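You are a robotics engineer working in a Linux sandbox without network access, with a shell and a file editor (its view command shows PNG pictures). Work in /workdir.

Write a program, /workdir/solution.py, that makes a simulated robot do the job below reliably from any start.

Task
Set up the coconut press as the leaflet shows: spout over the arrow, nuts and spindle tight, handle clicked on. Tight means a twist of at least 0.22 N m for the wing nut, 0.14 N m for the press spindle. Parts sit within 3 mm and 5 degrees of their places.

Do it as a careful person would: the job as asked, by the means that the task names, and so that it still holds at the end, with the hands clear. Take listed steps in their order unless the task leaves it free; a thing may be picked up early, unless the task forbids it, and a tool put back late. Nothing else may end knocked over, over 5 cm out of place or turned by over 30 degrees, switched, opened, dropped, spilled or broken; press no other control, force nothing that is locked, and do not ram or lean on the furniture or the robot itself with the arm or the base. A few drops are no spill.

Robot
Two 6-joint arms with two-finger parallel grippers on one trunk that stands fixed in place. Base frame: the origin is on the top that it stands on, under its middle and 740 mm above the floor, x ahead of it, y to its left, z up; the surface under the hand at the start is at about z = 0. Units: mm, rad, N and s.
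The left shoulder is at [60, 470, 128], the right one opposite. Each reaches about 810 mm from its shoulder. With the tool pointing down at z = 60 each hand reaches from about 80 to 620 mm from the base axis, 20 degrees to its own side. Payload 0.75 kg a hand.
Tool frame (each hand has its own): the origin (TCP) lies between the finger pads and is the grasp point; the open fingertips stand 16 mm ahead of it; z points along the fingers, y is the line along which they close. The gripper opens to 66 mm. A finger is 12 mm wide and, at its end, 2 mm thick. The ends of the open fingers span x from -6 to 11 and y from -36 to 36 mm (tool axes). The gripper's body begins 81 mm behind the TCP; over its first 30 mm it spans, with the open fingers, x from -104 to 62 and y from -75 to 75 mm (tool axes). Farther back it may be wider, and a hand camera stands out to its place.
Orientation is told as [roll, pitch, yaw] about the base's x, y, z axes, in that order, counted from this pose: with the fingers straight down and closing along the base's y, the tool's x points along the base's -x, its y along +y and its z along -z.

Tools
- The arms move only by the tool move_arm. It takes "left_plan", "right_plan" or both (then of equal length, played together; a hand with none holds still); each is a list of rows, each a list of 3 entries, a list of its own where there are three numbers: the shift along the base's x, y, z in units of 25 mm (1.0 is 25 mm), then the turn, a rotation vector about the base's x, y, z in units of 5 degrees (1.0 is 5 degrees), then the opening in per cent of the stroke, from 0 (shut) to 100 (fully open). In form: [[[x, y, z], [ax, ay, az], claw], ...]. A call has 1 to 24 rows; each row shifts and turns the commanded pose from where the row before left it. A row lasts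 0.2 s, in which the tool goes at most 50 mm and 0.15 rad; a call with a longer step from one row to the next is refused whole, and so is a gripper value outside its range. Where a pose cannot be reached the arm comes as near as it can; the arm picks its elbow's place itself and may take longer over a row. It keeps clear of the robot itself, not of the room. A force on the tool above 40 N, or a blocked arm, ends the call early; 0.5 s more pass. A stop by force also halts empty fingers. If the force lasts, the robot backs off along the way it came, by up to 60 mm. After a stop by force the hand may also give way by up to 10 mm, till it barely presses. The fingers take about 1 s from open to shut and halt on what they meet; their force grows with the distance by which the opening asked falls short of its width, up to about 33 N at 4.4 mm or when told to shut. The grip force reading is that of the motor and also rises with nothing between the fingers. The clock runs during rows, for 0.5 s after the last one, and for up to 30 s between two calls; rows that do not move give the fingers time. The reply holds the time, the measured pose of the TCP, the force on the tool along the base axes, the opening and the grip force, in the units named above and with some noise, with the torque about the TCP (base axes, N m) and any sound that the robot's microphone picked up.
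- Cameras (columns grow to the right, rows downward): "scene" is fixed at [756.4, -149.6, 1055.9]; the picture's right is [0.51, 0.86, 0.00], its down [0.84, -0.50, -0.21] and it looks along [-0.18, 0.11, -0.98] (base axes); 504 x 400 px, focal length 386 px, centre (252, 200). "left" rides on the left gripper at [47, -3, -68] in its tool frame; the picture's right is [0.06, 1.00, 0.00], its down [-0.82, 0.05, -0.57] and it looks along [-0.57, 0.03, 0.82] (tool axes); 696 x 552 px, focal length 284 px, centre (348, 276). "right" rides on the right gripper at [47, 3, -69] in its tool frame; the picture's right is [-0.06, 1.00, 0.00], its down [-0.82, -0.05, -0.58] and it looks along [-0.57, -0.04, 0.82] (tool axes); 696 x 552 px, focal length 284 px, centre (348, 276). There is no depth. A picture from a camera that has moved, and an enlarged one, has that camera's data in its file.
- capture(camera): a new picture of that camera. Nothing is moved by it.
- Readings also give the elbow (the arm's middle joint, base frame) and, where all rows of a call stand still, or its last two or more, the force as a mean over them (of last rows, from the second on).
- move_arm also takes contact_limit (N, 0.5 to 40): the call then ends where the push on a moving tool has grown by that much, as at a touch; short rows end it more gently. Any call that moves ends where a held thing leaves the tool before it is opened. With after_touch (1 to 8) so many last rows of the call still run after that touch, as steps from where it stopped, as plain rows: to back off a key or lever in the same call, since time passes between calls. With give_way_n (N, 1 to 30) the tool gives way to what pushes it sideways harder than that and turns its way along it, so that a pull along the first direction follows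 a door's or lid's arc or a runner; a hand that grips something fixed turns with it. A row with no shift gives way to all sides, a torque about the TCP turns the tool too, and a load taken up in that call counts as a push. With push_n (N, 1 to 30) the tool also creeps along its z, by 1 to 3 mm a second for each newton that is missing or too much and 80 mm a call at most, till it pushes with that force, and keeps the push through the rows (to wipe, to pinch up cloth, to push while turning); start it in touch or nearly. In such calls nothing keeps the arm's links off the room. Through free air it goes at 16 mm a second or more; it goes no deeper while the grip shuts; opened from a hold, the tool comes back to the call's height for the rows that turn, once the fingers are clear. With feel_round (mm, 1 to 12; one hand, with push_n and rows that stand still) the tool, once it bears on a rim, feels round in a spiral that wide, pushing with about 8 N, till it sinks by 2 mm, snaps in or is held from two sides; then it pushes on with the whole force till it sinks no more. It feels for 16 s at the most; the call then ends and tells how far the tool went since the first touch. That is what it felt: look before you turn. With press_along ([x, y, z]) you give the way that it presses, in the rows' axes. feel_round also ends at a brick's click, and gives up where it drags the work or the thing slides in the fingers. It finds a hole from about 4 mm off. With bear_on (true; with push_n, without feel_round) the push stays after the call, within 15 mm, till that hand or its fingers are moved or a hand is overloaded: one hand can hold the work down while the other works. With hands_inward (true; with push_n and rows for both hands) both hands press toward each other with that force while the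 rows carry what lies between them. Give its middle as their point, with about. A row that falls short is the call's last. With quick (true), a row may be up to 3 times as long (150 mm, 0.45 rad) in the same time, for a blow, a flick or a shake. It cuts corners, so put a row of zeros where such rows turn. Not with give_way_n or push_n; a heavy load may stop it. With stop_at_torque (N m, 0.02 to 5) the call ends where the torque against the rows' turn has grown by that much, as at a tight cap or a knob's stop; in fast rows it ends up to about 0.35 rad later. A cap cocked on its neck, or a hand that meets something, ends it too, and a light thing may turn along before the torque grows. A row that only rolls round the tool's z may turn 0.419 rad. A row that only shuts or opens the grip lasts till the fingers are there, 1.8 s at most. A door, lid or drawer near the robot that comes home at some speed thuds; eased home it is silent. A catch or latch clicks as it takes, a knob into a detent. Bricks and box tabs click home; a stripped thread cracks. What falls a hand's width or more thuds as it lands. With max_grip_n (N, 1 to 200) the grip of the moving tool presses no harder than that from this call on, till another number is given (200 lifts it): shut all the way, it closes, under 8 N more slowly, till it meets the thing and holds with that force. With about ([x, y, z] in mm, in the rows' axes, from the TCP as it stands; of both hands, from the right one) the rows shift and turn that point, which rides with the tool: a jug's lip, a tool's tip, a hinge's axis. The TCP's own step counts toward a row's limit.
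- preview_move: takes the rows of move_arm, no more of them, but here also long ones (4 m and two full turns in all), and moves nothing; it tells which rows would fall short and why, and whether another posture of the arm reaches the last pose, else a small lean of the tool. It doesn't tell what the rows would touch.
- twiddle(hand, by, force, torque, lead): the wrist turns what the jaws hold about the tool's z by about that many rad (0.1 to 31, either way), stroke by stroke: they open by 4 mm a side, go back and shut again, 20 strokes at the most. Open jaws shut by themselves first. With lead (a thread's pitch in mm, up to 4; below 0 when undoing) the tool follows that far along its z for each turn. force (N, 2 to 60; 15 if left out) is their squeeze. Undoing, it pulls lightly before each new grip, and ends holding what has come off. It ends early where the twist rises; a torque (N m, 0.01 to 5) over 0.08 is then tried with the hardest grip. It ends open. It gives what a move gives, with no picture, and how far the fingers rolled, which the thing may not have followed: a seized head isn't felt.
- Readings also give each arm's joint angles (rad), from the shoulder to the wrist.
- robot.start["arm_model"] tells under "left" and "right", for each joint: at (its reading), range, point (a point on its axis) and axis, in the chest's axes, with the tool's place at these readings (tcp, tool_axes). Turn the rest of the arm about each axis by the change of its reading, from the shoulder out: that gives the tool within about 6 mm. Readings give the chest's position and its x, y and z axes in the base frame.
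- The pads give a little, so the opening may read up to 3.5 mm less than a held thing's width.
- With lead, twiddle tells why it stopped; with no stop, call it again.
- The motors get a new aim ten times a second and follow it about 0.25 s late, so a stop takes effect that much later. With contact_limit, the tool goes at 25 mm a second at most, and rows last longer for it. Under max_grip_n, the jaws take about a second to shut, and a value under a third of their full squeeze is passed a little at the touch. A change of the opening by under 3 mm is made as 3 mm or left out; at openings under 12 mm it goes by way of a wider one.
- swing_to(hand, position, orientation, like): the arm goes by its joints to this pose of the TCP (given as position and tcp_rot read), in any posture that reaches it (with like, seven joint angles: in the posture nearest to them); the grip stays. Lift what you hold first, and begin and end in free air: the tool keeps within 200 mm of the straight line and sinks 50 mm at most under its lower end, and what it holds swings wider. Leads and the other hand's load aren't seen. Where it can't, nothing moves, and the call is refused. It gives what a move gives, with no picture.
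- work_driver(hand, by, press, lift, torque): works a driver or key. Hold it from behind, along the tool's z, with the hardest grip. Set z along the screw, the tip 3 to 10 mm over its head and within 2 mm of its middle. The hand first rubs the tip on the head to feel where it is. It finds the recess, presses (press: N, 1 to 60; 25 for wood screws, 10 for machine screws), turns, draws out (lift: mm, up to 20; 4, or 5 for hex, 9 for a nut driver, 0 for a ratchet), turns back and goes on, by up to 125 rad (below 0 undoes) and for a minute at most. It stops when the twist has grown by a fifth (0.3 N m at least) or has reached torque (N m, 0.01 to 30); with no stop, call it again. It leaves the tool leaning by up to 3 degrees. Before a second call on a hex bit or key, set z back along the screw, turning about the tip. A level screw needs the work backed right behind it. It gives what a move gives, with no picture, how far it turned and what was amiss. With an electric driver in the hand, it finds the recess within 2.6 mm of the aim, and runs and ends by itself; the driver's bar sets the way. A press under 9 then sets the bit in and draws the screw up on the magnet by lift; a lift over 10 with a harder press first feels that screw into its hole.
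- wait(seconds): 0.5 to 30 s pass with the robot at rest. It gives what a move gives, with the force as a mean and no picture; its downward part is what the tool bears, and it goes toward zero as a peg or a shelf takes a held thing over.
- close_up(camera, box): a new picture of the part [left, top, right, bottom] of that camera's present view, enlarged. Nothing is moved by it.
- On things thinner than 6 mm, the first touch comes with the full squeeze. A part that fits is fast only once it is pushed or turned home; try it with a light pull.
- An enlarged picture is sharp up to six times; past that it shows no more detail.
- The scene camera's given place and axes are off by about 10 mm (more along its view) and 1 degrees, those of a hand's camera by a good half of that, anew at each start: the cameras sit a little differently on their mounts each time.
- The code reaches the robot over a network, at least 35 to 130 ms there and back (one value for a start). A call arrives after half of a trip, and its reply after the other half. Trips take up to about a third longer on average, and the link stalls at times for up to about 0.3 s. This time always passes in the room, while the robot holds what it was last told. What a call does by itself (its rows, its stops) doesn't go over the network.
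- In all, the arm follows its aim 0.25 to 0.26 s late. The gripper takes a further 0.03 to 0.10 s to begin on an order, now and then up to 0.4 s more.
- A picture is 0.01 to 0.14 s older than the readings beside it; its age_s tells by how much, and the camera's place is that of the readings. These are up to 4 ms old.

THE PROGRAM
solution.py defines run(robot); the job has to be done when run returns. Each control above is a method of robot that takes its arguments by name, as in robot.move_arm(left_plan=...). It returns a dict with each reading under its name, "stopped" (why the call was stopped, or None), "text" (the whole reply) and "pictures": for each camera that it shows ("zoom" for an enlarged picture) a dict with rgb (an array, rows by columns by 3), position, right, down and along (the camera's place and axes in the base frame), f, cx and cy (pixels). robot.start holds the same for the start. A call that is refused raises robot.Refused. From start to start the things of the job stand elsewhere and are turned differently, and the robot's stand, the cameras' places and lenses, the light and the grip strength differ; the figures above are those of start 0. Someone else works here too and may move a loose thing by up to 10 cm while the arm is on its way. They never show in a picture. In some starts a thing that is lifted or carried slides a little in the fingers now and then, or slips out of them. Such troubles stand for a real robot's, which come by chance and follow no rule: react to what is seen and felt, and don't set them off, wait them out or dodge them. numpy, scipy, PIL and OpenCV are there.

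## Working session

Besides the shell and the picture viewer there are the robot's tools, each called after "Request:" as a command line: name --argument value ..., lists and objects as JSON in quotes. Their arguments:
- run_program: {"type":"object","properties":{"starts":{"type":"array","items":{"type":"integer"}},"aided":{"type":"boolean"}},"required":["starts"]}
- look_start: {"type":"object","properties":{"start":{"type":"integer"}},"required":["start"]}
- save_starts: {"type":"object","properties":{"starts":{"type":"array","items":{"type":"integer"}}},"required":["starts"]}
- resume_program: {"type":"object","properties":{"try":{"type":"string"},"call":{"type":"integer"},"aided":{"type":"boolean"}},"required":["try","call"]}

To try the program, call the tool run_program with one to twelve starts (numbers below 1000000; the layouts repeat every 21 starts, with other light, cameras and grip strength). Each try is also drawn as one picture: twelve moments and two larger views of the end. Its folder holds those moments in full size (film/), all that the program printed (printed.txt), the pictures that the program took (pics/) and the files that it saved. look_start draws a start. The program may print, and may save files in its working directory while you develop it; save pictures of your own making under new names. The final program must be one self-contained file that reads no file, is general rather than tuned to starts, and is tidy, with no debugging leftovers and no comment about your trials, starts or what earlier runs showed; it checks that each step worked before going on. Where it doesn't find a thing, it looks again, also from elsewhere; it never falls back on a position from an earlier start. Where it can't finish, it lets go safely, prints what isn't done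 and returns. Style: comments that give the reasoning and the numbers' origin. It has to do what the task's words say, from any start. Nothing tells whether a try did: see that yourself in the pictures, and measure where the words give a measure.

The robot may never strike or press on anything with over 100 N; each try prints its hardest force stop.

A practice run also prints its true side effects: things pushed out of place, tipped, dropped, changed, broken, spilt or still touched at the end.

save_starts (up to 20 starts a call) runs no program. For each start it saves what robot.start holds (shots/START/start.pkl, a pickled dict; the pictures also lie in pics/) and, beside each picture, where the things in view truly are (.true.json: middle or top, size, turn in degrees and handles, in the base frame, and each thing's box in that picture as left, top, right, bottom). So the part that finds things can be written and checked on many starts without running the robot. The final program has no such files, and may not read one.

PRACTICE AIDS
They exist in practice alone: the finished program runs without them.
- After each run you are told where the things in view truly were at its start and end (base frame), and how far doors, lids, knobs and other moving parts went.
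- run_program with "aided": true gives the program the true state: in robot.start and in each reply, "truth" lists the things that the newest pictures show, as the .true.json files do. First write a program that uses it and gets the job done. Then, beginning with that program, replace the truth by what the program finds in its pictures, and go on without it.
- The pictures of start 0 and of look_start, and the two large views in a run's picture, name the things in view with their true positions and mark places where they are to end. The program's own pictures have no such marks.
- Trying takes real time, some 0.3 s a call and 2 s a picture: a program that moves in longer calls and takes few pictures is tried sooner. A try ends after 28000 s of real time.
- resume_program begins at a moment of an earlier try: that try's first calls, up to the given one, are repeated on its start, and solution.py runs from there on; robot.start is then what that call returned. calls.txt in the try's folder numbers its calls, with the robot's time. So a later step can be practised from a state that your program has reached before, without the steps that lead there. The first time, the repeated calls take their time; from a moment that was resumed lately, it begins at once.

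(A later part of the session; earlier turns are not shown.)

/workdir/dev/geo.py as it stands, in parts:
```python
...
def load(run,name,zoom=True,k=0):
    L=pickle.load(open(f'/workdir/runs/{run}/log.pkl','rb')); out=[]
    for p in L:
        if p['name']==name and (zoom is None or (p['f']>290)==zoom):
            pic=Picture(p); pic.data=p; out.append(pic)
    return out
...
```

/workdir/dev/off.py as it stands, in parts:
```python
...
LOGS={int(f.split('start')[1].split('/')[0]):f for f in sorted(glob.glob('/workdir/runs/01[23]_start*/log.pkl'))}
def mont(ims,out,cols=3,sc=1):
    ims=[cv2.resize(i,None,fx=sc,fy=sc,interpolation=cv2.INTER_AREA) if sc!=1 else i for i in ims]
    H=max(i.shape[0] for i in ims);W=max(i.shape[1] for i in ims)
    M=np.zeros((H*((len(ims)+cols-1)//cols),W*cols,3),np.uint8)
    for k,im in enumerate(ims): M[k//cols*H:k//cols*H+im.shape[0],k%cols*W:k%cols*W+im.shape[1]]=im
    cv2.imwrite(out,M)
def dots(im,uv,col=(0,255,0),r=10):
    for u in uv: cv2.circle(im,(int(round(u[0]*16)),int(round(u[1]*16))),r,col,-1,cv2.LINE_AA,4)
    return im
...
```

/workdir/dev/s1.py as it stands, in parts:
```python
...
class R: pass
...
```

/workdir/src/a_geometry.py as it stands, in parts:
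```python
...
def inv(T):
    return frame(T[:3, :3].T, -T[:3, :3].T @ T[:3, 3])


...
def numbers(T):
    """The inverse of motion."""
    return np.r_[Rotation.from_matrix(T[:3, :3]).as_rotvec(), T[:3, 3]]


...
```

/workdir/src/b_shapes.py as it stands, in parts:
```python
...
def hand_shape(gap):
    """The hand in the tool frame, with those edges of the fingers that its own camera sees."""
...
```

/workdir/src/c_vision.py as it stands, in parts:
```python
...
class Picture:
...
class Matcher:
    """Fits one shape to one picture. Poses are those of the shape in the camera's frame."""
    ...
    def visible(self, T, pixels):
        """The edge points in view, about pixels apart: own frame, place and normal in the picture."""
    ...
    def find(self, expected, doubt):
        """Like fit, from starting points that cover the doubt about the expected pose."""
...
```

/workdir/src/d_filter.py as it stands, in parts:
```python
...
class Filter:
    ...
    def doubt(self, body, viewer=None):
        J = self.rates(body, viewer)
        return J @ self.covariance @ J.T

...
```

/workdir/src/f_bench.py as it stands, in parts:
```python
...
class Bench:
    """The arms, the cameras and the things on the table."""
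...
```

```bash
cd /workdir && cat src/e_*.py src/f_*.py
```

```text
# ---------------------------------------------------------------- the arms

OPEN = 65.9
# How far each joint's aim has to lead before friction lets it move; from sweeps in small steps.
FRICTION = np.array([6.5, 14., 5., 3., 3., 7.]) * 1e-3
# What the joint offsets don't explain of the tool's true pose; it changes along the way.
STRAY = spread(.2, .2, .7, .7)


def reading(reply, side):
    axes = Rotation.from_euler('xyz', reply[side + '_tcp_rot']).as_matrix() @ np.diag([-1., 1., -1.])
    return frame(axes, reply[side + '_position'])


class Camera(Body):
    def __init__(self, known, name, parent, place, covariance, picture):
        super().__init__(known, parent, place, covariance)
        self.name, self.nominal, self.wide = name, place, picture


class Arm:
    """Moves the true tool, as the filter knows it, against friction and sag."""

    def __init__(self, robot, side, known):
        self.robot, self.side, start = robot, side, robot.start
        self.stand = Body(known, None, np.eye(4), spread(.15, .15, 5., 3.))
        self.links = Linkage(known, self.stand, start['arm_model'][side], np.array(start['chest position']))
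        self.tool = Body(known, self.links, np.eye(4), STRAY)
        picture = Picture(start['pictures'][side])
        self.camera = Camera(known, side, self.tool, inv(reading(start, side)) @ picture.read,
                             spread(.4, .4, 4., 6.), picture)
        self.held, self.claw = None, 100.
        self.take_reply(start)
        self.sag = np.array([0., -.018, -.011, 0., -.002, 0.])  # a first guess, which every free move mends
        self.aim = self.links.q + self.sag

    def take_pose(self, T):
        step = numbers(inv(self.links.tool(self.links.q)) @ T)
        self.links.q = self.links.angles(T)
        way = norm(step[3:]) + 200 * norm(step[:3])
        if way > .5:
            keep = np.exp(-way / 250)
            self.tool.place = motion(keep * numbers(self.tool.place))
            # The second term is the step of the joints' encoders.
            self.tool.loosen((1 - keep ** 2) * STRAY + spread(.04, .04, .25, .25), keep)

    def take_reply(self, reply):
        self.take_pose(reading(reply, self.side))
        self.gap, self.force = reply[self.side + '_finger_gap'], np.array(reply[self.side + '_ft_force'])
        self.torque, self.reply = np.array(reply[self.side + '_torque']), reply

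    def pose(self):
        return self.tool.pose()

    def angles(self, T):
        """The readings at which the true tool stands at T."""
        return self.links.angles(inv(self.stand.pose()) @ T @ inv(self.tool.place)) - self.links.offsets

    def slack(self, q):
        """The least that any joint has left, in rad, to its limit, a straight elbow or a straight wrist."""
        low, high = self.links.limits.T
        return min((q - low).min(), (high - q).min(), q[2] - .2, q[4] - .25)

    def rows(self, aims):
        rows = []
        for aim in aims:
            A, B = self.links.tool(self.aim), self.links.tool(aim)
            turn = A[:3, :3] @ numbers(inv(A) @ B)[:3]
            rows.append([((B - A)[:3, 3] / 25).tolist(), (turn / (5 * DEG)).tolist(), self.claw])
            self.aim = aim
        return rows

    def dense(self, aims, pace):
        """The aims with more between them, so that no row is longer than pace mm or 0.14 rad."""
        dense = []
        for a, b in zip([self.aim, *aims], aims):
            n = 1
            while True:
                path = np.linspace(a, b, n + 1)
                tools = [self.links.tool(q) for q in path]
                steps = np.array([numbers(inv(A) @ B) for A, B in zip(tools, tools[1:])])
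                over = max(norm(steps[:, 3:], axis=1).max() / pace, norm(steps[:, :3], axis=1).max() / .14)
                if over <= 1:
                    break
                n = max(n + 1, int(n * over))
            dense += list(path[1:])
        return dense

    def play(self, aims, pace=30., **options):
        """Sends the aims. True if all of them ran."""
        aims = self.dense(aims, pace)
        for k in range(0, len(aims), 24):
            self.take_reply(self.robot.move_arm(**{self.side + '_plan': self.rows(aims[k:k + 24])}, **options))
            if self.reply['stopped']:
                self.aim = self.links.q.copy()
                return False
        return True

    def lead(self, path):
        """The aims that make the joints follow a path of readings."""
        path = np.array(path)
        rate = np.diff(path, axis=0, prepend=[self.links.q]) * len(path)
        return path + self.sag + FRICTION * np.clip(rate / .002, -1, 1)

    def follow(self, path, pace=30., free=True):
        """Goes through a path of readings. In free air the miss at the end mends the sag."""
        aims = self.lead(path)
        done = self.play(aims, pace)
        if done and free:
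            driven = np.abs(aims[-1] - path[-1] - self.sag) > .9 * FRICTION
            self.sag += driven * np.clip(.7 * (path[-1] - self.links.q), -.02, .02)
        return done

    def straight(self, goal, start=None):
        start = self.pose() if start is None else start
        step = numbers(inv(start) @ goal)
        n = 1 + int(max(norm(step[3:]) / 15, norm(step[:3]) / .1))
        return [self.angles(between(start, goal, k / n)) for k in range(1, n + 1)]

    def line(self, goal, pace=15., free=True):
        return self.follow(self.straight(goal), pace, free)

    def settle(self, goal, body=None, within=(1., 1.5, 1., 2.), tries=8):
        """Brings the tool, or a body that it holds, to the goal. within: tilt, yaw (deg), level, height (mm).

        A joint that moves lands about 0.002 rad off, so each step moves only those joints that
        gain more than that; for the last millimetre these are mostly the wrist's.
        """
        body, scale = body or self.tool, np.sqrt(np.diag(spread(*within)))
        for attempt in range(tries + 1):
            at = body.pose()
            miss = np.r_[at[:3, :3] @ numbers(inv(at) @ goal)[:3], (goal - at)[:3, 3]] / scale
            worst = max(norm(miss[:2]), abs(miss[2]), norm(miss[3:5]), abs(miss[5]))
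            if worst <= 1 or attempt == tries:
                return worst <= 1
            J = adjoint(shift(*-at[:3, 3])) @ self.links.twists() / scale[:, None]
            steps = []
            for choice in range(1, 64):
                moving = (choice >> np.arange(6)) % 2
                step = np.linalg.lstsq(J * moving, miss, rcond=None)[0] * moving
                steps.append((norm(J @ step - miss) ** 2 + norm(J * moving * .002) ** 2, step))
            step = min(steps, key=lambda s: s[0])[1]
            if not self.follow([self.links.q + np.clip(step, -.1, .1)]):
                return False

    def anchor(self):
        """Sets the aim anew, in free air: rows only add to it, and a stop leaves it unknown."""
        T = self.links.tool(self.aim)
        orientation = Rotation.from_matrix(T[:3, :3] @ np.diag([-1., 1., -1.])).as_euler('xyz')
        self.take_reply(self.robot.swing_to(hand=self.side, position=T[:3, 3].tolist(),
                                            orientation=orientation.tolist()))

    def grip(self, gap, **options):
        self.claw = float(np.clip(100 * gap / OPEN, 0, 100))
        self.play([self.aim], **options)

    def solids(self, q=None, gap=None):
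        """The hand and the two links with their poses."""
        q = self.links.q if q is None else q
        frames = [self.stand.pose() @ F for F in self.links.frames(q + self.links.offsets)]
        hand = hand_shape(round(self.gap if gap is None else gap, 1))
        return [(hand, frames[-1] @ self.tool.place), (LINK, frames[1]), (LINK, frames[2])]


def pointing(yaw, lean=0.):
    """A tool pose at the origin: fingers down and turned by yaw, their tips leaning ahead by lean.

    The lean is about the line along which they close, so the pads stay upright; the hand's
    camera is on the low side.
    """
    return spin(2, yaw) @ spin(1, np.pi - lean)


# ---------------------------------------------------------------- looking

class Bench:
    """The arms, the cameras and the things on the table."""

    def __init__(self, robot):
        self.robot, self.known = robot, Filter()
        self.left, self.right = self.arms = [Arm(robot, side, self.known) for side in ('left', 'right')]
        picture = Picture(robot.start['pictures']['scene'])
        self.scene = Camera(self.known, 'scene', None, picture.read, spread(.8, .8, 8., 14.), picture)
        half, quarter = np.pi, np.pi / 2
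        self.things = [Thing(self.known, *kind) for kind in (
            ('base', base_shape(), half), ('leaflet', leaflet_shape(), 2 * half),
            ('board', slab_shape(10), half), ('rack', slab_shape(29), half),
            ('pan', pan_shape(), 2 * half), ('basket', basket_shape(), 0), ('plate', plate_shape(), 0),
            ('bundle', bundle_shape(), 0), ('beam', beam_shape(), half), ('handle', handle_shape(), half),
            ('spindle', spindle_shape(), quarter), ('wing nut', nut_shape(), half), ('wing nut', nut_shape(), half))]
        (self.base, self.leaflet, self.board, self.rack, self.pan, self.basket, self.plate, self.bundle,
         self.beam, self.handle, self.spindle, *self.nuts) = self.things

    def shoot(self, camera, points=None, margin=0.):
        """A new picture; enlarged to just show these points of the room and a margin in mm."""
        if points is None:
            data = self.robot.capture(camera=camera.name)['pictures'][camera.name]
        else:
            wide, C = camera.wide, apply(inv(camera.pose()), points)
            uv, pad = wide.project(C), margin * wide.f / np.maximum(C[:, 2:], 30)
            lo, hi = np.clip([(uv - pad).min(0), (uv + pad).max(0)], 0, wide.size)
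            half = wide.size / 2 * np.clip(((hi - lo) / wide.size).max(), 1 / 6, 1)
            middle = np.clip((lo + hi) / 2, half, wide.size - half)
            box = np.round(np.r_[middle - half, middle + half]).astype(int).tolist()
            data = self.robot.close_up(camera=camera.name, box=box)['pictures']['zoom']
        picture = Picture(data)
        for arm in self.arms:
            if camera is arm.camera:  # the joints may have crept since the last move
                arm.take_pose(picture.read @ inv(camera.nominal))
        return picture

    def matcher(self, camera, picture, thing):
        """A matcher that leaves out what the arms and the other things hide."""
        view = inv(camera.pose())
        screens = [(other.shape, view @ other.pose(), 0.) for other in self.things if other.found and other is not thing]
        for arm in self.arms:
            solids = arm.solids()[:1] if camera is arm.camera else arm.solids()
            screens += [(shape, view @ T, -.7 if camera is arm.camera else -4.) for shape, T in solids]
        return Matcher(picture, thing.shape, screens)

    def accept(self, camera, body, seen, information):
        # However many pixels agree, a shape is no truer than about 0.15 mm and 0.15 degrees.
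        floor = spread(.15, .15, .15, .15)
        self.known.update(body, camera, seen, np.linalg.solve(np.eye(6) + information @ floor, information))

    def observe(self, camera, picture, thing, least=.35):
        """Looks for the thing where it is expected, and learns from it. True if it is there."""
        matcher = self.matcher(camera, picture, thing)
        share, seen, information = matcher.find(inv(camera.pose()) @ thing.pose(), self.known.doubt(thing, camera))
        if share >= least:
            self.accept(camera, thing, seen, information)
        return share >= least

    def observe_fingers(self, arm, picture):
        """The fingers in their own camera's picture tell where that camera sits on the hand."""
        matcher = Matcher(picture, hand_shape(round(arm.gap, 1)))
        share, seen, information = matcher.find(inv(arm.camera.place), self.known.doubt(arm.tool, arm.camera))
        if share > .6:
            self.accept(arm.camera, arm.tool, seen, information)
        return share > .6

    def resting(self, thing, x, y, yaw):
        """The pose of a thing that stands at this place, and the doubt that goes with it."""
        z, doubt = 0., spread(.05, 10., 30., .1)
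        if thing in (self.base, self.leaflet, self.board, self.rack):
            return shift(x, y, z) @ spin(2, yaw), doubt
        radius = np.abs(thing.shape.skin[:, 0]).max()
        for slab in (self.board, self.rack):
            u, v, _ = apply(inv(slab.pose()), (x, y, 0))
            outside, top = max(abs(u) - 130, abs(v) - 150), slab.shape.skin[:, 2].max()
            if slab.found and outside < -6:
                z = top
            elif slab.found and outside < radius and slab is self.board:  # it may stand aslant on the edge
                z, doubt = .7 * top, spread(8., 10., 30., 2.5)
        if thing is self.spindle and z > 20:
            z -= 24  # it stands in a hole of the rack
        return shift(x, y, z) @ spin(2, yaw), doubt

    def candidates(self, camera, picture, thing, area, yaws):
        """The likeliest poses of the thing within the area (x0, x1, y0, y1): (share, pose, information)."""
        matcher, view = self.matcher(camera, picture, thing), inv(camera.pose())
        distance = norm(apply(view, (np.mean(area[:2]), np.mean(area[2:]), 0)))
        stride, pixel = min(70., distance / 8), distance / picture.f
        size = norm(thing.shape.skin[:, :2], axis=1).max()
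        cell = int(np.clip(size / 25 / pixel, 2, 6))
        bare, slid = Matcher(picture, thing.shape), []
        for x in np.arange(area[0] + stride / 2, area[1] + stride / 2, stride):
            for y in np.arange(area[2] + stride / 2, area[3] + stride / 2, stride):
                for yaw in yaws:
                    T = view @ self.resting(thing, x, y, yaw)[0]
                    slid.append(bare.slide(T, spread(0, 0, 30., 0), .7 * stride / pixel, cell))
        found, tried = [], []
        for _, T in sorted(slid, key=lambda s: -s[0]):
            W = camera.pose() @ T
            if any(norm(W[:2, 3] - V[:2, 3]) < 8 and abs(wrap(yaw_of(W) - yaw_of(V))) < .3 for V in tried):
                continue
            if self.occupied(thing, W):
                continue
            tried.append(W)
            W, doubt = self.resting(thing, *W[:2, 3], yaw_of(W))
            found.append(matcher.find(view @ W, spread(.7, 0, 0, 5.) + np.minimum(doubt, spread(8., 4., 4., 3.))))
            if len(tried) == 5:
                break
        return sorted(found, key=lambda f: -f[0])

    def occupied(self, thing, T):
        """Whether another part is known to be where this one would be."""
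        if thing in (self.leaflet, self.board, self.rack):
            return False
        others = [t for t in self.things if t.found and t not in (thing, self.leaflet, self.board, self.rack)]
        return any(t.shape.distance(apply(inv(t.pose()) @ T, thing.shape.skin)).min() < -1.2
                   or norm(t.pose()[:3, 3] - T[:3, 3]) < 15 for t in others)

    def search(self, camera, picture, thing, area, yaw=(0., np.pi), least=.4):
        """Finds a thing that stands somewhere in the area, turned by yaw[0] +- yaw[1]."""
        size = norm(thing.shape.skin[:, :2], axis=1).max()
        span = min(2 * yaw[1], thing.period)
        n = 1 + int(span * np.clip(size / 10, 3, 12))
        yaws = yaw[0] + span * ((np.arange(n) + .5) / n - .5)
        for share, seen, information in self.candidates(camera, picture, thing, area, yaws)[:1]:
            if share >= least:
                W = camera.pose() @ seen
                thing.put(None, *self.resting(thing, *W[:2, 3], yaw_of(W)))
                self.accept(camera, thing, seen, information)
                thing.found = True
                return True
        return False
```

```bash
cd /workdir && cat dev/off.py dev/s1.py dev/collect.py dev/fing.py && ls runs && cat tab.py mont.py
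```

```text
"offline helpers: the solution's names + loading of collected logs"
import glob,pickle,sys,json,time
for _f in sorted(glob.glob('/workdir/src/[a-z]_*.py')): exec(compile(open(_f).read(),_f,'exec'))
np.set_printoptions(precision=1,suppress=True,linewidth=180)
LOGS={int(f.split('start')[1].split('/')[0]):f for f in sorted(glob.glob('/workdir/runs/01[23]_start*/log.pkl'))}
def mont(ims,out,cols=3,sc=1):
    ims=[cv2.resize(i,None,fx=sc,fy=sc,interpolation=cv2.INTER_AREA) if sc!=1 else i for i in ims]
    H=max(i.shape[0] for i in ims);W=max(i.shape[1] for i in ims)
    M=np.zeros((H*((len(ims)+cols-1)//cols),W*cols,3),np.uint8)
    for k,im in enumerate(ims): M[k//cols*H:k//cols*H+im.shape[0],k%cols*W:k%cols*W+im.shape[1]]=im
    cv2.imwrite(out,M)
def dots(im,uv,col=(0,255,0),r=10):
    for u in uv: cv2.circle(im,(int(round(u[0]*16)),int(round(u[1]*16))),r,col,-1,cv2.LINE_AA,4)
    return im
def truths(D):
    T={}
    for p in [{'truth':D['start'].get('truth')}]+D['log']:
        for t in p['truth'] or []:
            l=T.setdefault(t['name'],[])
            if not any(norm(np.subtract(x['centre'],t['centre']))<3 for x in l): l.append(t)
    return T
from off import *
NAMES=dict(base='coconut press base',leaflet='coconut press leaflet',board='press parts board',rack='press parts rack',pan='drip pan',basket='pierced basket',plate='pressing plate',bundle='grated coconut bundle',beam='cross beam',handle='red press handle',spindle='press spindle'); NAMES['wing nut']='wing nut'
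OFF=dict(pan=(0,-14.5,13),leaflet=(0,96.5,133),base=(0,0,80),board=(0,0,5),rack=(0,0,14.5),basket=(0,0,35),plate=(0,0,18),bundle=(0,0,27.5),beam=(0,0,12),handle=(0,0,8),spindle=(0,0,44)); OFF['wing nut']=(0,0,11)
def err(thing,TT):
    c=apply(thing.pose(),OFF[thing.name]); l=TT.get(NAMES[thing.name])
    if not l: return None
    t=min(l,key=lambda t:norm(c-t['centre']))
    return np.r_[c-t['centre'],wrap(yaw_of(thing.pose())-t['yaw']*DEG,thing.period)/DEG if thing.period else 0,tilt_of(thing.pose())/DEG-t['tilt']]
class R: pass
def setq(b,p):
    for a in b.arms: a.take_pose(a.links.tool(p['q'][a.side])); a.gap=p['gap'][a.side]
if __name__=='__main__':
  ims=[]
  for s in [int(a) for a in sys.argv[1:]] or LOGS:
    D=pickle.load(open(LOGS[s],'rb')); TT=truths(D); r=R(); r.start=D['start']; b=Bench(r); L=D['log']; setq(b,L[0])
    P={p['name']:Picture(p) for p in L[:4]}; out=f'{s}:'; t0=time.time()
    orig=b.candidates
    def cand(*a):
        global last; last=orig(*a); return last
    b.candidates=cand
    Q=(np.pi/2,.4)
    for thing,pic,area,yaw in [(b.base,'mid',(430,640,-100,180),Q),(b.rack,'left',(480,620,200,410),Q),(b.board,'right',(480,620,-400,-190),Q),(b.leaflet,'mid',(220,360,-80,130),Q)]+[(t,'right',(310,730,-510,-20),(0,np.pi)) for t in (b.pan,b.basket,b.plate,b.bundle)]+[(t,'left',(400,700,100,480),(0,np.pi)) for t in (b.beam,b.handle,b.spindle,*b.nuts)]:
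        if thing is b.bundle and s in(0,8,11): pic,area='mid',(430,720,-150,150)
        t1=time.time(); ok=b.search(b.scene,P[pic],thing,area,yaw,least=.15); e=err(thing,TT) if ok else None
        W=[b.scene.pose()@f[1] for f in last]; alt=max([f[0] for f,w in zip(last,W) if norm(w[:2,3]-W[0][:2,3])>12] or [0])
        bad=e is None or norm(e[:2])>35 or abs(e[3])>12
        out+=f" {thing.name} {last[0][0] if last else 0:.2f}/{alt:.2f}"+(f' BAD{e}' if bad else '')
    print(out,round(time.time()-t0))
    for n in('right','mid','left'):
        im=P[n].rgb[:,:,::-1].copy()
        for t in b.things:
            if t.found: dots(im,b.matcher(b.scene,P[n],t).visible(inv(b.scene.pose())@t.pose(),4)[1])
        ims.append(im)
    for p in L[4:]:
        a=b.left if p['cam']=='left' else b.right; setq(b,p); pic=Picture(p); a.take_pose(pic.read@inv(a.camera.nominal))
        out=b.observe_fingers(a,pic),b.observe(a.camera,pic,b.base)
        if not all(out): print('   cal fail',p['cam'],out)
    print('   ',' '.join(f'{t.name}{err(t,TT)}' for t in b.things if t.found and t.name in('base','leaflet','basket','bundle','spindle')).replace('  ',' '))
  mont(ims[:12],'../tmp/a.png',3)

import pickle, os
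np.set_printoptions(precision=1,suppress=True,linewidth=200)
def run(robot):
    known=Filter(); arms={s:Arm(robot,s,known) for s in('left','right')}; log=[]
    def snap(cam,name,box=None):
        o=robot.capture(camera=cam) if box is None else robot.close_up(camera=cam,box=[int(b) for b in box])
        p=dict(o['pictures']['zoom' if box is not None else cam]); p.update(cam=cam,name=name,truth=o.get('truth'),q={s:a.links.q.copy() for s,a in arms.items()},gap={s:a.gap for s,a in arms.items()})
        log.append(p); return p
    park={s:a.angles(shift(300,y,260)@pointing(0)) for (s,a),y in zip(arms.items(),(500,-500))}
    for s,a in arms.items():
        a.anchor(); a.follow([park[s]],45)
    p=snap('scene','all'); T={}
    for t in p['truth']: T.setdefault(t['name'],[]).append(t)
    pic=Picture(p)
    for name,(x0,x1,y0,y1) in dict(right=(310,730,-510,-80),mid=(230,700,-200,220),left=(370,730,90,500)).items():
        uv=pic.project(apply(inv(pic.read),[(x,y,z) for x in(x0,x1) for y in(y0,y1) for z in(0,60)]))
        snap('scene',name,np.r_[np.maximum(uv.min(0),0),np.minimum(uv.max(0),pic.size)])
    c=np.array(T['coconut press base'][0]['centre'])
    for s,a in arms.items():
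        d=c[:2]-a.links.shoulder[:2]; az=np.arctan2(d[1],d[0]); u=unit(d)
        for k,(back,z,dy,lean) in enumerate(((170,235,0,10),(150,230,-50,12),(150,225,50,12))):
            yaw=az+dy*DEG; pos=c[:2]-u*(back-60)-70*np.array([np.cos(yaw),np.sin(yaw)])
            while True:
                q=a.angles(shift(*pos,z)@spin(2,az)@spin(1,-lean*DEG)@pointing(dy*DEG))
                if a.slack(q)>.15: break
                pos=pos-5*u
            a.follow([q],45); snap(s,'cal')
            if False:
                for rep in range(4):
                    goal=a.pose()@motion(np.random.normal(0,1,6)*[.01,.01,.01,3,3,3]); n0=a.reply['time']
                    ok=a.settle(goal,within=(1,1.5,.6,1.)); print('  settle',ok,round((a.reply['time']-n0)/.8),(a.pose()-goal)[:3,3])
        a.follow([park[s]],45)
    st={k:v for k,v in robot.start.items()}
    pickle.dump(dict(start=st,log=log),open('log.pkl','wb'))
from geo import *
R0=np.diag([-1.,1,-1])
def rpy2R(a): return Rotation.from_euler('xyz',a).as_matrix()@R0
D=[]
for s in range(20):
    st=pickle.load(open(f'../shots/{s}/start.pkl','rb'))
    for h in('left','right'):
        D.append(((s,h),Picture(st['pictures'][h]),st[h+'_finger_gap'],frame(rpy2R(st[h+'_tcp_rot']),st[h+'_position'])))
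for run,s in(('008_start0',0),('010_start2',2)):
    for p in load(run,'fingers',None):
        r=p.data['read'];h=p.data['cam']
        if r[h+'_finger_gap']>20: D.append(((s,h),p,r[h+'_finger_gap'],frame(rpy2R(r[h+'_tcp_rot']),r[h+'_position'])))
keys=sorted({d[0] for d in D}); 
names='xa xb ya za dx1 dy1 dx3 dy3 th'.split(); v=np.array([-6,6,0,16,-.25,.08,.35,.5,2.])
def pts(v,g):
    xa,xb,ya,za,dx1,dy1,dx3,dy3,th=v
    P=[];T=[]
    for s in(1,-1):
        for a,d,n in(((xa,g/2+ya,za),np.array([dx1,dy1,-1])*50,30),((xa,g/2+ya,za),np.array([xb-xa,0,0]),8),((xb,g/2+ya+th,za),np.array([dx3,dy3,-1])*24,25),((xb,g/2+ya,za),np.array([0,th,0]),2)):
            t=(np.arange(n)+.5)/n; P.append((np.array(a)+np.outer(t,d))*[1,s,1]); T.append(np.tile(unit(d)*[1,s,1],(n,1)))
    return np.vstack(P),np.vstack(T)
X={k:np.zeros(6) for k in keys}
def uvs(d,v,x):
    k,pic,g,tool=d; T=inv(inv(tool)@pic.read@frame(turn(x[:3]),x[3:])); P,Tg=pts(v,g)
    uv=pic.project(apply(T,P)); n=pic.project(apply(T,P+.05*Tg))-uv
    return uv,unit(n[:,::-1]*(1,-1))
def edges(pic,uv,n,reach):
    return nearest_edges(pic,uv,n,reach,1. if reach<6 else 2.)
if __name__=='__main__':
  for d in D[:40]:
    uv,n=uvs(d,v,X[d[0]]); ok=(uv>3).all(1)&(uv<d[1].size-4).all(1)
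    near=np.zeros(len(uv),bool); near[[*range(10),*range(30,48),*range(65,75),*range(95,113)]]=1
    sc,sh=shift_search(d[1],uv[ok&near],n[ok&near],30,2); X[d[0]][3:5]=-sh*95/d[1].f
  for reach in(30,30,24,20,16,12,10,8,6,5,4,3,3,3):
    nv=len(v); N=nv+6*len(keys); Js=[];offs=[];ws=[]
    for d in D:
        x=X[d[0]]; uv,n=uvs(d,v,x); ok=(uv>3).all(1)&(uv<d[1].size-4).all(1)
        off,w=edges(d[1],uv[ok],n[ok],reach); J=np.zeros((ok.sum(),N)); i=nv+6*keys.index(d[0])
        for k in range(nv): J[:,k]=((uvs(d,v+np.eye(nv)[k]*1e-4,x)[0]-uv)*n).sum(1)[ok]/1e-4
        for k in range(6): J[:,i+k]=((uvs(d,v,x+np.eye(6)[k]*1e-5)[0]-uv)*n).sum(1)[ok]/1e-5
        Js.append(J);offs.append(off);ws.append(w)
    J=np.vstack(Js);off=np.concatenate(offs);w=np.concatenate(ws)*.3
    cur=np.r_[v,np.concatenate([X[k] for k in keys])]; mean=np.r_[-6,6,0,16,-.25,.08,.35,.5,2,np.zeros(N-nv)]
    sd=np.r_[3,3,2,.05,1,1,1,1,.5,np.tile([.007]*3+[3.5]*3,len(keys))]
    x=np.zeros(N)
    for it in range(6):
        r=off-J@x; ww=w/(1+(r/(reach*(0.5 if it<2 else 0.2)))**2)**2
        H=J.T@(J*ww[:,None])+np.diag(1/sd**2); x=np.linalg.solve(H,J.T@(ww*off)+(mean-cur)/sd**2)
    cur+=x; v=cur[:nv]
    for i,k in enumerate(keys): X[k]=cur[nv+6*i:nv+6*i+6]
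  print(dict(zip(names,v.round(3))),np.sqrt(np.diag(np.linalg.inv(H)))[:nv])
  print([round(float((abs(o)<1).mean()),2) for o in offs])
  A=np.array([X[k] for k in keys])*[57.3,57.3,57.3,1,1,1]; print(A.mean(0),A.std(0)); print(A[:6])
  ims=[]
  for d in D[40:]:
    im=d[1].rgb[:,:,::-1].copy()
    for u in uvs(d,v,X[d[0]])[0]: cv2.circle(im,(int(round(u[0]*16)),int(round(u[1]*16))),16,(0,0,255),-1,cv2.LINE_AA,4)
    ims.append(im)
  mont([ims[i] for i in(0,2,4,6,8,10)],'../tmp/a.png',3,.9)
  pickle.dump((v,X),open('fing.pkl','wb'))
002_start1
003_start2
004_start2
005_start0
006_start2
007_start0
008_start0
009_start0
009_start4
010_start2
011_start0
012_start0
012_start2
013_start1
013_start10
013_start11
013_start12
013_start13
013_start3
013_start4
013_start6
013_start8
013_start9
import json,pickle,numpy as np,cv2,sys
from collections import defaultdict
D=defaultdict(list)
for s in range(20):
    t=json.load(open(f'shots/{s}/pics/000_scene.true.json'))['things']
    for x in t: D[x['name']].append((s,x))
for n,l in D.items():
    print(n)
    for s,x in l: print('  ',s,x['centre'],x['size'],x['yaw'],x['tilt'],x['foot_top_z'], {k:v for k,v in x.items() if k not in('name','centre','size','yaw','tilt','foot_top_z','box')})
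ims=[]
for s in range(20):
    st=pickle.load(open(f'shots/{s}/start.pkl','rb'))
    p=st['pictures']['scene']; print(s,p['position'],p['along'],p['f'],p['rgb'].shape, st['pictures']['left']['f'],st['pictures']['right']['f'],st['left_position'],st['right_position'],st['chest position'])
    im=p['rgb'][:,:,::-1].copy(); cv2.putText(im,str(s),(5,20),0,0.7,(0,255,255),2); ims.append(im)
import os; os.makedirs('tmp',exist_ok=True)
for k in range(2):
    a=ims[k*12:(k+1)*12]
    while len(a)<12:a.append(a[0]*0)
    cv2.imwrite(f'tmp/m{k}.png',np.vstack([np.hstack(a[i*4:i*4+4]) for i in range(3)]))
import sys,cv2,numpy as np
# usage: mont.py out cols scale files...
out,cols,sc=sys.argv[1],int(sys.argv[2]),float(sys.argv[3])
ims=[]
for f in sys.argv[4:]:
    im=cv2.imread(f); im=cv2.resize(im,None,fx=sc,fy=sc,interpolation=cv2.INTER_CUBIC if sc>1 else cv2.INTER_AREA)
    cv2.putText(im,f.split('/')[-1][:-4],(3,14),0,0.45,(0,255,255),1); ims.append(im)
H=max(i.shape[0] for i in ims);W=max(i.shape[1] for i in ims)
rows=(len(ims)+cols-1)//cols
M=np.zeros((H*rows,W*cols,3),np.uint8)
for k,im in enumerate(ims): M[k//cols*H:k//cols*H+im.shape[0],k%cols*W:k%cols*W+im.shape[1]]=im
cv2.imwrite(out,M)
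```

View /workdir/start0/pics/000_scene.png

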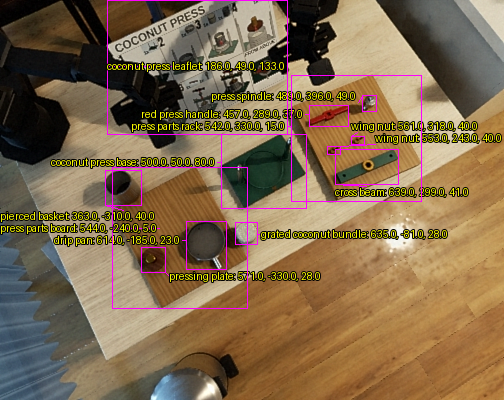

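```bash
cd /workdir/dev && time python s1.py 0 1 3 4 8 9 10 12 2>&1 | tail -40
```

```text
0: base 0.61/0.00 rack 0.87/0.50 board 0.81/0.49 leaflet 0.65/0.00 pan 0.64/0.00 basket 0.40/0.35 plate 0.53/0.29 bundle 0.64/0.36 beam 0.78/0.43 handle 0.57/0.26 spindle 0.54/0.00 wing nut 0.51/0.50 wing nut 0.50/0.21 23
    base[ 1.8 -4.4 -0. -0.6 0. ] leaflet[-0.6 -0.9 -0. -0.8 0. ] basket[-10.  -5.5 -5.  0.  -9. ] bundle[ 1.8 -6.5 6.3 0.  0.4] spindle[ 5.5 -5.2  0. -11.8  0. ]
1: base 0.67/0.00 rack 0.79/0.00 board 0.85/0.56 leaflet 0.69/0.00 pan 0.66/0.00 basket 0.53/0.35 plate 0.62/0.31 bundle 0.65/0.34 beam 0.84/0.45 handle 0.56/0.36 spindle 0.60/0.00 wing nut 0.45/0.45 wing nut 0.46/0.32 20
   cal fail right (False, np.True_)
   cal fail right (False, np.True_)
   cal fail right (False, np.True_)
    base[-3.5 -6.5 -0.  0.1 0. ] leaflet[-6. -8.4 -0.  0.2 0. ] basket[-2.4 -4.2 -0.  0.  0. ] bundle[-3.8 -3.4 -0.5 0.  0. ] spindle[ -1.9 -10.1 -0.  -2.2  0. ]
3: base 0.65/0.29 rack 0.86/0.00 board 0.70/0.57 leaflet 0.58/0.42 pan 0.58/0.00 basket 0.54/0.35 plate 0.58/0.25 bundle 0.60/0.38 beam 0.76/0.62 handle 0.65/0.00 spindle 0.55/0.30 BAD[ -4.5   0.3  -0.  -19.7   0. ] wing nut 0.44/0.36 wing nut 0.43/0.00 24
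    base[-3.7 -2.3 -0. -0.7 0. ] leaflet[-9.  5.7 -0. -0.7 0. ] basket[-8.2 -0.4 -0.  0.  0. ] bundle[-2.3 1.8 -4.  0.  3. ] spindle[ 0.4 -2.3 -0. -19.7  0. ]
4: base 0.64/0.00 rack 0.92/0.66 board 0.81/0.45 leaflet 0.73/0.00 pan 0.65/0.00 basket 0.59/0.28 BAD[35.8  7.7 -0.   0.   0. ] plate 0.62/0.00 bundle 0.66/0.46 beam 0.83/0.42 handle 0.60/0.36 spindle 0.58/0.00 wing nut 0.54/0.51 wing nut 0.51/0.24 22
    base[14.1 1.2 0.  1.1 0. ] leaflet[ 6.9 -8.2 0.  1.  0. ] basket[22.6 5.4 -0.  0.  0. ] bundle[18.4 1.5 -0.5 0.  0. ] spindle[ 4.6 -2.6 0.  2.1 0. ]
8: base 0.70/0.00 rack 0.85/0.32 board 0.77/0.53 leaflet 0.68/0.00 pan 0.62/0.00 basket 0.58/0.30 plate 0.67/0.18 bundle 0.49/0.36 beam 0.80/0.29 handle 0.57/0.26 spindle 0.60/0.00 wing nut 0.49/0.47 wing nut 0.47/0.21 24
   cal fail right (False, np.True_)
    base[-5.  3.9 -0. -0.6 0. ] leaflet[-8.  6.2 -0. -0.5 0. ] basket[-8. 7. -0. 0. 0.] bundle[-5.4 0.6 -0.5 0.  0. ] spindle[-1.1 2.6 -0. -8.8 0. ]
9: base 0.61/0.00 rack 0.92/0.60 board 0.70/0.54 leaflet 0.77/0.74 pan 0.63/0.00 basket 0.60/0.28 plate 0.67/0.21 bundle 0.66/0.43 beam 0.82/0.31 handle 0.59/0.29 spindle 0.63/0.00 wing nut 0.55/0.53 wing nut 0.53/0.19 24
    base[-0.  0.4 -0. -0.4 0. ] leaflet[-6. -4.9 0.  0.6 0. ] basket[ 2.3 4.4 -0.  0.  0. ] bundle[ 0.9 1.8 -0.5 0.  0. ] spindle[-1.2 -2.2 -0. -2.9 0. ]
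10: base 0.68/0.00 rack 0.84/0.53 board 0.78/0.50 leaflet 0.67/0.34 pan 0.61/0.00 basket 0.62/0.34 plate 0.66/0.30 bundle 0.58/0.27 beam 0.84/0.40 handle 0.57/0.33 spindle 0.54/0.00 wing nut 0.55/0.45 wing nut 0.45/0.23 23
    base[ 5.5 -5.8 -0. -0.  0. ] leaflet[ 2.7 -8.6 0.  0.7 0. ] basket[ 7.3 -8.3 1.7 0. -0.6] bundle[ 7.3 -7.9 -0.5 0.  0. ] spindle[ 4. -7.5 0. -1.9 0. ]
12: base 0.66/0.00 rack 0.85/0.00 board 0.81/0.55 leaflet 0.69/0.55 pan 0.69/0.00 basket 0.60/0.50 plate 0.65/0.28 bundle 0.60/0.58 beam 0.79/0.35 handle 0.65/0.00 spindle 0.54/0.00 wing nut 0.55/0.36 wing nut 0.34/0.00 BAD[-7.5 -2.2 -0.  14.2  0. ] 23
   cal fail left (np.True_, False)
   cal fail left (np.True_, False)
   cal fail left (np.True_, False)
    base[-0.7 2.7 -0. -0.2 0. ] leaflet[-4.4 -5. -0.  0.5 0. ] basket[ 0.2 5.4 -0.  0.  0. ] bundle[ 1.3 3.9 -0.5 0.  0. ] spindle[-1.9 -4.2 -0.  5.  0. ]
real	3m23.563s
user	3m10.610s
sys	0m0.650s
```

```bash
cd /workdir && python - <<'E'
import json,numpy as np
for s in range(20):
    t={}
    for x in json.load(open(f'shots/{s}/pics/000_scene.true.json'))['things']: t.setdefault(x['name'],[]).append(x)
    f=lambda n:(lambda x:f"({x['centre'][0]:.0f},{x['centre'][1]:.0f},{x['yaw']:.0f})")(t[n][0]) if n in t else '-'
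    print(s,'base',f('coconut press base'),'leaf',f('coconut press leaflet'),'rack',f('press parts rack'),'board',f('press parts board'),'pan',f('drip pan'),'bask',f('pierced basket'),'plate',f('pressing plate'),'bund',f('grated coconut bundle'),'beam',f('cross beam'), [k for k in t if k not in ('coconut press base','coconut press leaflet','press parts rack','press parts board','drip pan','pierced basket','pressing plate','grated coconut bundle','cross beam','wing nut','press spindle','red press handle')])
E
ls runs/013_start1 runs/011_start0; ls tmp | head -50
```

```text
0 base (500,50,90) leaf (186,49,89) rack (542,330,84) board (544,-240,90) pan (614,-185,90) bask (363,-310,53) plate (571,-330,-142) bund (635,-81,158) beam (639,299,84) []
1 base (530,59,88) leaf (178,41,88) rack (555,346,92) board (530,-235,90) pan (599,-180,90) bask (399,-335,-38) plate (527,-306,15) bund (646,-292,78) beam (656,329,92) []
2 base (511,13,89) leaf (172,21,91) rack (531,285,87) board - pan (574,-207,-103) bask (416,-317,13) plate (639,-368,-70) bund (552,-352,175) beam (630,260,87) []
3 base (524,-23,100) leaf (210,-19,88) rack (547,239,92) board (530,-335,90) pan (593,-272,-27) bask (394,-362,81) plate (546,-423,4) bund (412,-460,73) beam (647,223,92) []
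4 base (534,71,87) leaf (190,70,83) rack (560,351,88) board (543,-262,85) pan (618,-213,85) bask (443,-345,11) plate (562,-313,-23) bund (464,-194,85) beam (659,327,88) []
5 base (536,78,95) leaf (188,51,87) rack - board (530,-235,90) pan (633,-144,-174) bask (407,-336,-143) plate (554,-341,-13) bund (445,-175,90) beam (653,341,97) []
6 base (509,63,87) leaf (192,21,89) rack (559,339,90) board (530,-235,90) pan (613,-209,16) bask (399,-360,-67) plate (612,-352,146) bund (445,-175,90) beam (659,319,90) []
7 base (535,72,89) leaf (182,39,96) rack - board (540,-243,90) pan (628,-186,34) bask (479,-275,-79) plate (588,-340,140) bund (454,-183,90) beam (636,310,89) []
8 base (500,50,90) leaf (173,88,87) rack (539,340,99) board (532,-239,91) pan (649,-197,74) bask (417,-351,168) plate (579,-349,-84) bund (633,-21,126) beam (641,335,99) []
9 base (506,76,88) leaf (186,83,91) rack (545,335,93) board (537,-251,88) pan (653,-348,16) bask (518,-332,-175) plate (368,-304,-102) bund (563,-150,39) beam (646,321,93) []
10 base (524,72,104) leaf (196,71,96) rack - board (530,-235,90) pan (613,-196,-92) bask (363,-362,-90) plate (622,-323,4) bund (498,-329,-78) beam (654,337,92) []
11 base (505,75,92) leaf (193,74,89) rack - board (530,-235,90) pan (591,-173,-99) bask (409,-368,-63) plate (597,-340,-153) bund (640,36,32) beam (640,310,88) []
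12 base (527,70,97) leaf (178,47,86) rack (555,342,85) board (566,-259,89) pan (573,-202,175) bask (480,-328,89) plate (573,-356,102) bund (384,-326,16) beam (653,313,85) []
13 base (511,76,93) leaf (182,47,94) rack (560,353,88) board - pan (635,-149,-87) bask (367,-299,63) plate (569,-347,-14) bund (462,-194,88) beam (659,330,88) []
14 base (519,77,87) leaf (188,48,96) rack - board (533,-270,92) pan (604,-168,100) bask (405,-316,-85) plate (631,-348,-93) bund (499,-329,-122) beam (628,312,88) []
15 base (512,75,96) leaf (208,50,90) rack (543,338,93) board (548,-242,87) pan (624,-151,-112) bask (407,-312,96) plate (608,-352,-33) bund (466,-178,87) beam (644,323,93) []
16 base (519,87,90) leaf (196,58,88) rack - board (542,-253,87) pan (657,-183,36) bask (418,-281,-60) plate (567,-336,-113) bund (461,-188,87) beam (652,322,91) []
17 base (513,69,95) leaf (202,80,91) rack (557,353,91) board (543,-245,88) pan (662,-174,104) bask (420,-343,87) plate (619,-348,43) bund (510,-338,-42) beam (657,334,91) []
18 base (509,55,85) leaf (187,49,87) rack (542,309,89) board - pan (549,-157,-18) bask (469,-301,-16) plate (562,-339,96) bund (347,-306,-167) beam (642,287,89) []
19 base (515,67,96) leaf (185,39,95) rack - board (530,-235,90) pan (637,-161,-153) bask (382,-298,-133) plate (593,-318,-104) bund (517,-184,-88) beam (654,304,88) []
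runs/011_start0:
calls.txt
film
film.png
pics
printed.txt
solution.py

runs/013_start1:
calls.txt
film
film.png
log.pkl
pics
printed.txt
solution.py
a.png
b.png
m0.png
m1.png
```

```bash
cd /workdir/dev && cat > s2.py <<'E'
from s1 import *
ims=[]
for s in range(20):
    st=pickle.load(open(f'../shots/{s}/start.pkl','rb')); r=R(); r.start=st; b=Bench(r); out=f'{s}:'
    for a in b.arms:
        pic=a.camera.wide; m=Matcher(pic,hand_shape(round(a.gap,1)))
        sh,seen,inf=m.find(inv(a.camera.place),b.known.doubt(a.tool,a.camera))
        out+=f' {sh:.2f} {numbers(inv(a.camera.nominal)@inv(seen))*[57,57,57,1,1,1]}'
        if sh<.65: ims.append(dots(pic.rgb[:,:,::-1].copy(),m.visible(seen,4)[1]))
    print(out)
for s,side in((1,'right'),(11,'left'),(8,'right')):
    D=pickle.load(open(LOGS[s],'rb')); r=R(); r.start=D['start']; b=Bench(r); a=getattr(b,side)
    for p in D['log'][4:]:
        if p['cam']!=side: continue
        pic=Picture(p); m=Matcher(pic,hand_shape(round(a.gap,1)))
        sh,seen,inf=m.find(inv(a.camera.place),b.known.doubt(a.tool,a.camera))
        print(s,side,round(sh,2),numbers(inv(a.camera.nominal)@inv(seen))*[57,57,57,1,1,1])
    ims.append(dots(pic.rgb[:,:,::-1].copy(),m.visible(seen,4)[1]))
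mont(ims[-6:],'../tmp/a.png',3,.8)
E
python s2.py
```

```text
0: 0.88 [-0.   0.   0.2 -3.8  5.   0.4] 0.90 [-0.2  0.  -0.6  5.4 -0.   4.1]
1: 0.47 [  0.   -0.2   0.2 -18.8   1.9  -0.9] 0.37 [ 0.   0.1  0.1  1.6  3.1 -0.8]
2: 0.69 [ 0.  -0.1 -0.1  2.4  2.   0.4] 0.93 [-0.2 -0.1 -0.2  0.6 -4.5  4.5]
3: 0.66 [ 0.1  0.1  0.   1.3 -3.6  1.3] 0.90 [-0.  -0.1 -0.1  2.   0.2  2.1]
4: 0.89 [ 0.1  0.3 -0.6  4.5 -4.9 12.6] 0.70 [-0.   0.4 -0.4  0.5 -2.5  3.4]
5: 0.90 [-0.1  0.5  0.   3.8  0.3 -2.7] 0.66 [ 0.1 -0.  -0.1  1.3 -4.4  2.6]
6: 0.89 [ 0.  -0.1 -0.2  1.5  3.4 -0.8] 0.90 [ 0.1  0.  -0.   5.6  4.3  8.7]
7: 0.93 [ 0.1  0.1 -0.5  4.4 -3.7 -5.9] 0.86 [ 0.2 -0.1  0.6 -2.8 -2.  -1.6]
8: 0.90 [-0.1 -0.2 -0.4 -3.3  2.1  3.5] 0.69 [ 0.1 -0.1  0.1 -4.8 -5.2  1. ]
9: 0.87 [-0.1  0.2 -0.1  4.6 -2.   0.1] 0.85 [ 0.2  0.1  0.3  0.2  2.1 -0.6]
10: 0.93 [-0.1  0.1  0.4 -4.9 -0.7  2.6] 0.88 [ 0.2 -0.1  0.2 -3.8 -2.   4.4]
11: 0.00 [ 0.   0.2  0.2 -2.6  3.4 -3.2] 0.88 [ 0.1 -0.3 -0.2  0.2 -0.8  7.3]
12: 0.91 [-0.   0.   0.2  5.   0.6 -3.9] 0.88 [-0.1  0.1  0.2  6.7  1.7  8.5]
13: 0.90 [ 0.1  0.  -0.2  2.3  5.5  9. ] 0.90 [-0.2  0.2  0.3  7.1  6.1  9.1]
14: 0.92 [-0.   0.   0.1  2.4  2.5  6.3] 0.68 [ 0.1  0.1  0.2 -3.9 -3.6 -9.9]
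15: 0.74 [ 0.  -0.2 -0.2 -4.2  4.3 -3.2] 0.84 [ 0.3 -0.  -0.2  7.2 -4.1 -4.6]
16: 0.73 [ 0.2  0.  -0.  -0.6 -1.2  6.5] 0.90 [-0.1 -0.1 -0.2 -0.9 -3.3  4.7]
17: 0.80 [-0.1  0.3  0.8 -0.2  0.1  1.2] 0.89 [-0.  -0.1  0.1  1.6 -5.1  4.6]
18: 0.88 [-0.3  0.3  0.2  4.7 -0.4  4.4] 0.90 [-0.1 -0.3 -0.2 -5.2 -0.8  3.5]
19: 0.64 [0.  0.  0.  0.5 1.1 1.9] 0.87 [-0.2  0.   0.3  0.1  0.5 12.6]
1 right 0.0 [-0.   0.1  0.1  2.3  5.2 -0.9]
1 right 0.0 [ 0.1  0.  -0.1  1.   3.9 -3. ]
1 right 0.0 [-0.2 -0.   0.5  0.8  2.5 -3. ]
11 left 0.0 [ 0.   0.2  0.2 -2.4  3.3 -3.1]
11 left 0.0 [-0.1  0.3 -0.  -2.6  2.9 -3.2]
11 left 0.0 [ 0.1  0.2  0.1 -2.6  3.1 -2.9]
8 right 0.0 [-0.1  0.   0.  -0.1 -0.2 -4.5]
8 right 0.66 [ 0.1  0.  -0.  -0.2 -5.6  1.1]
8 right 0.0 [-0.   0.  -0.  -0.1  0.4 -5.1]
```

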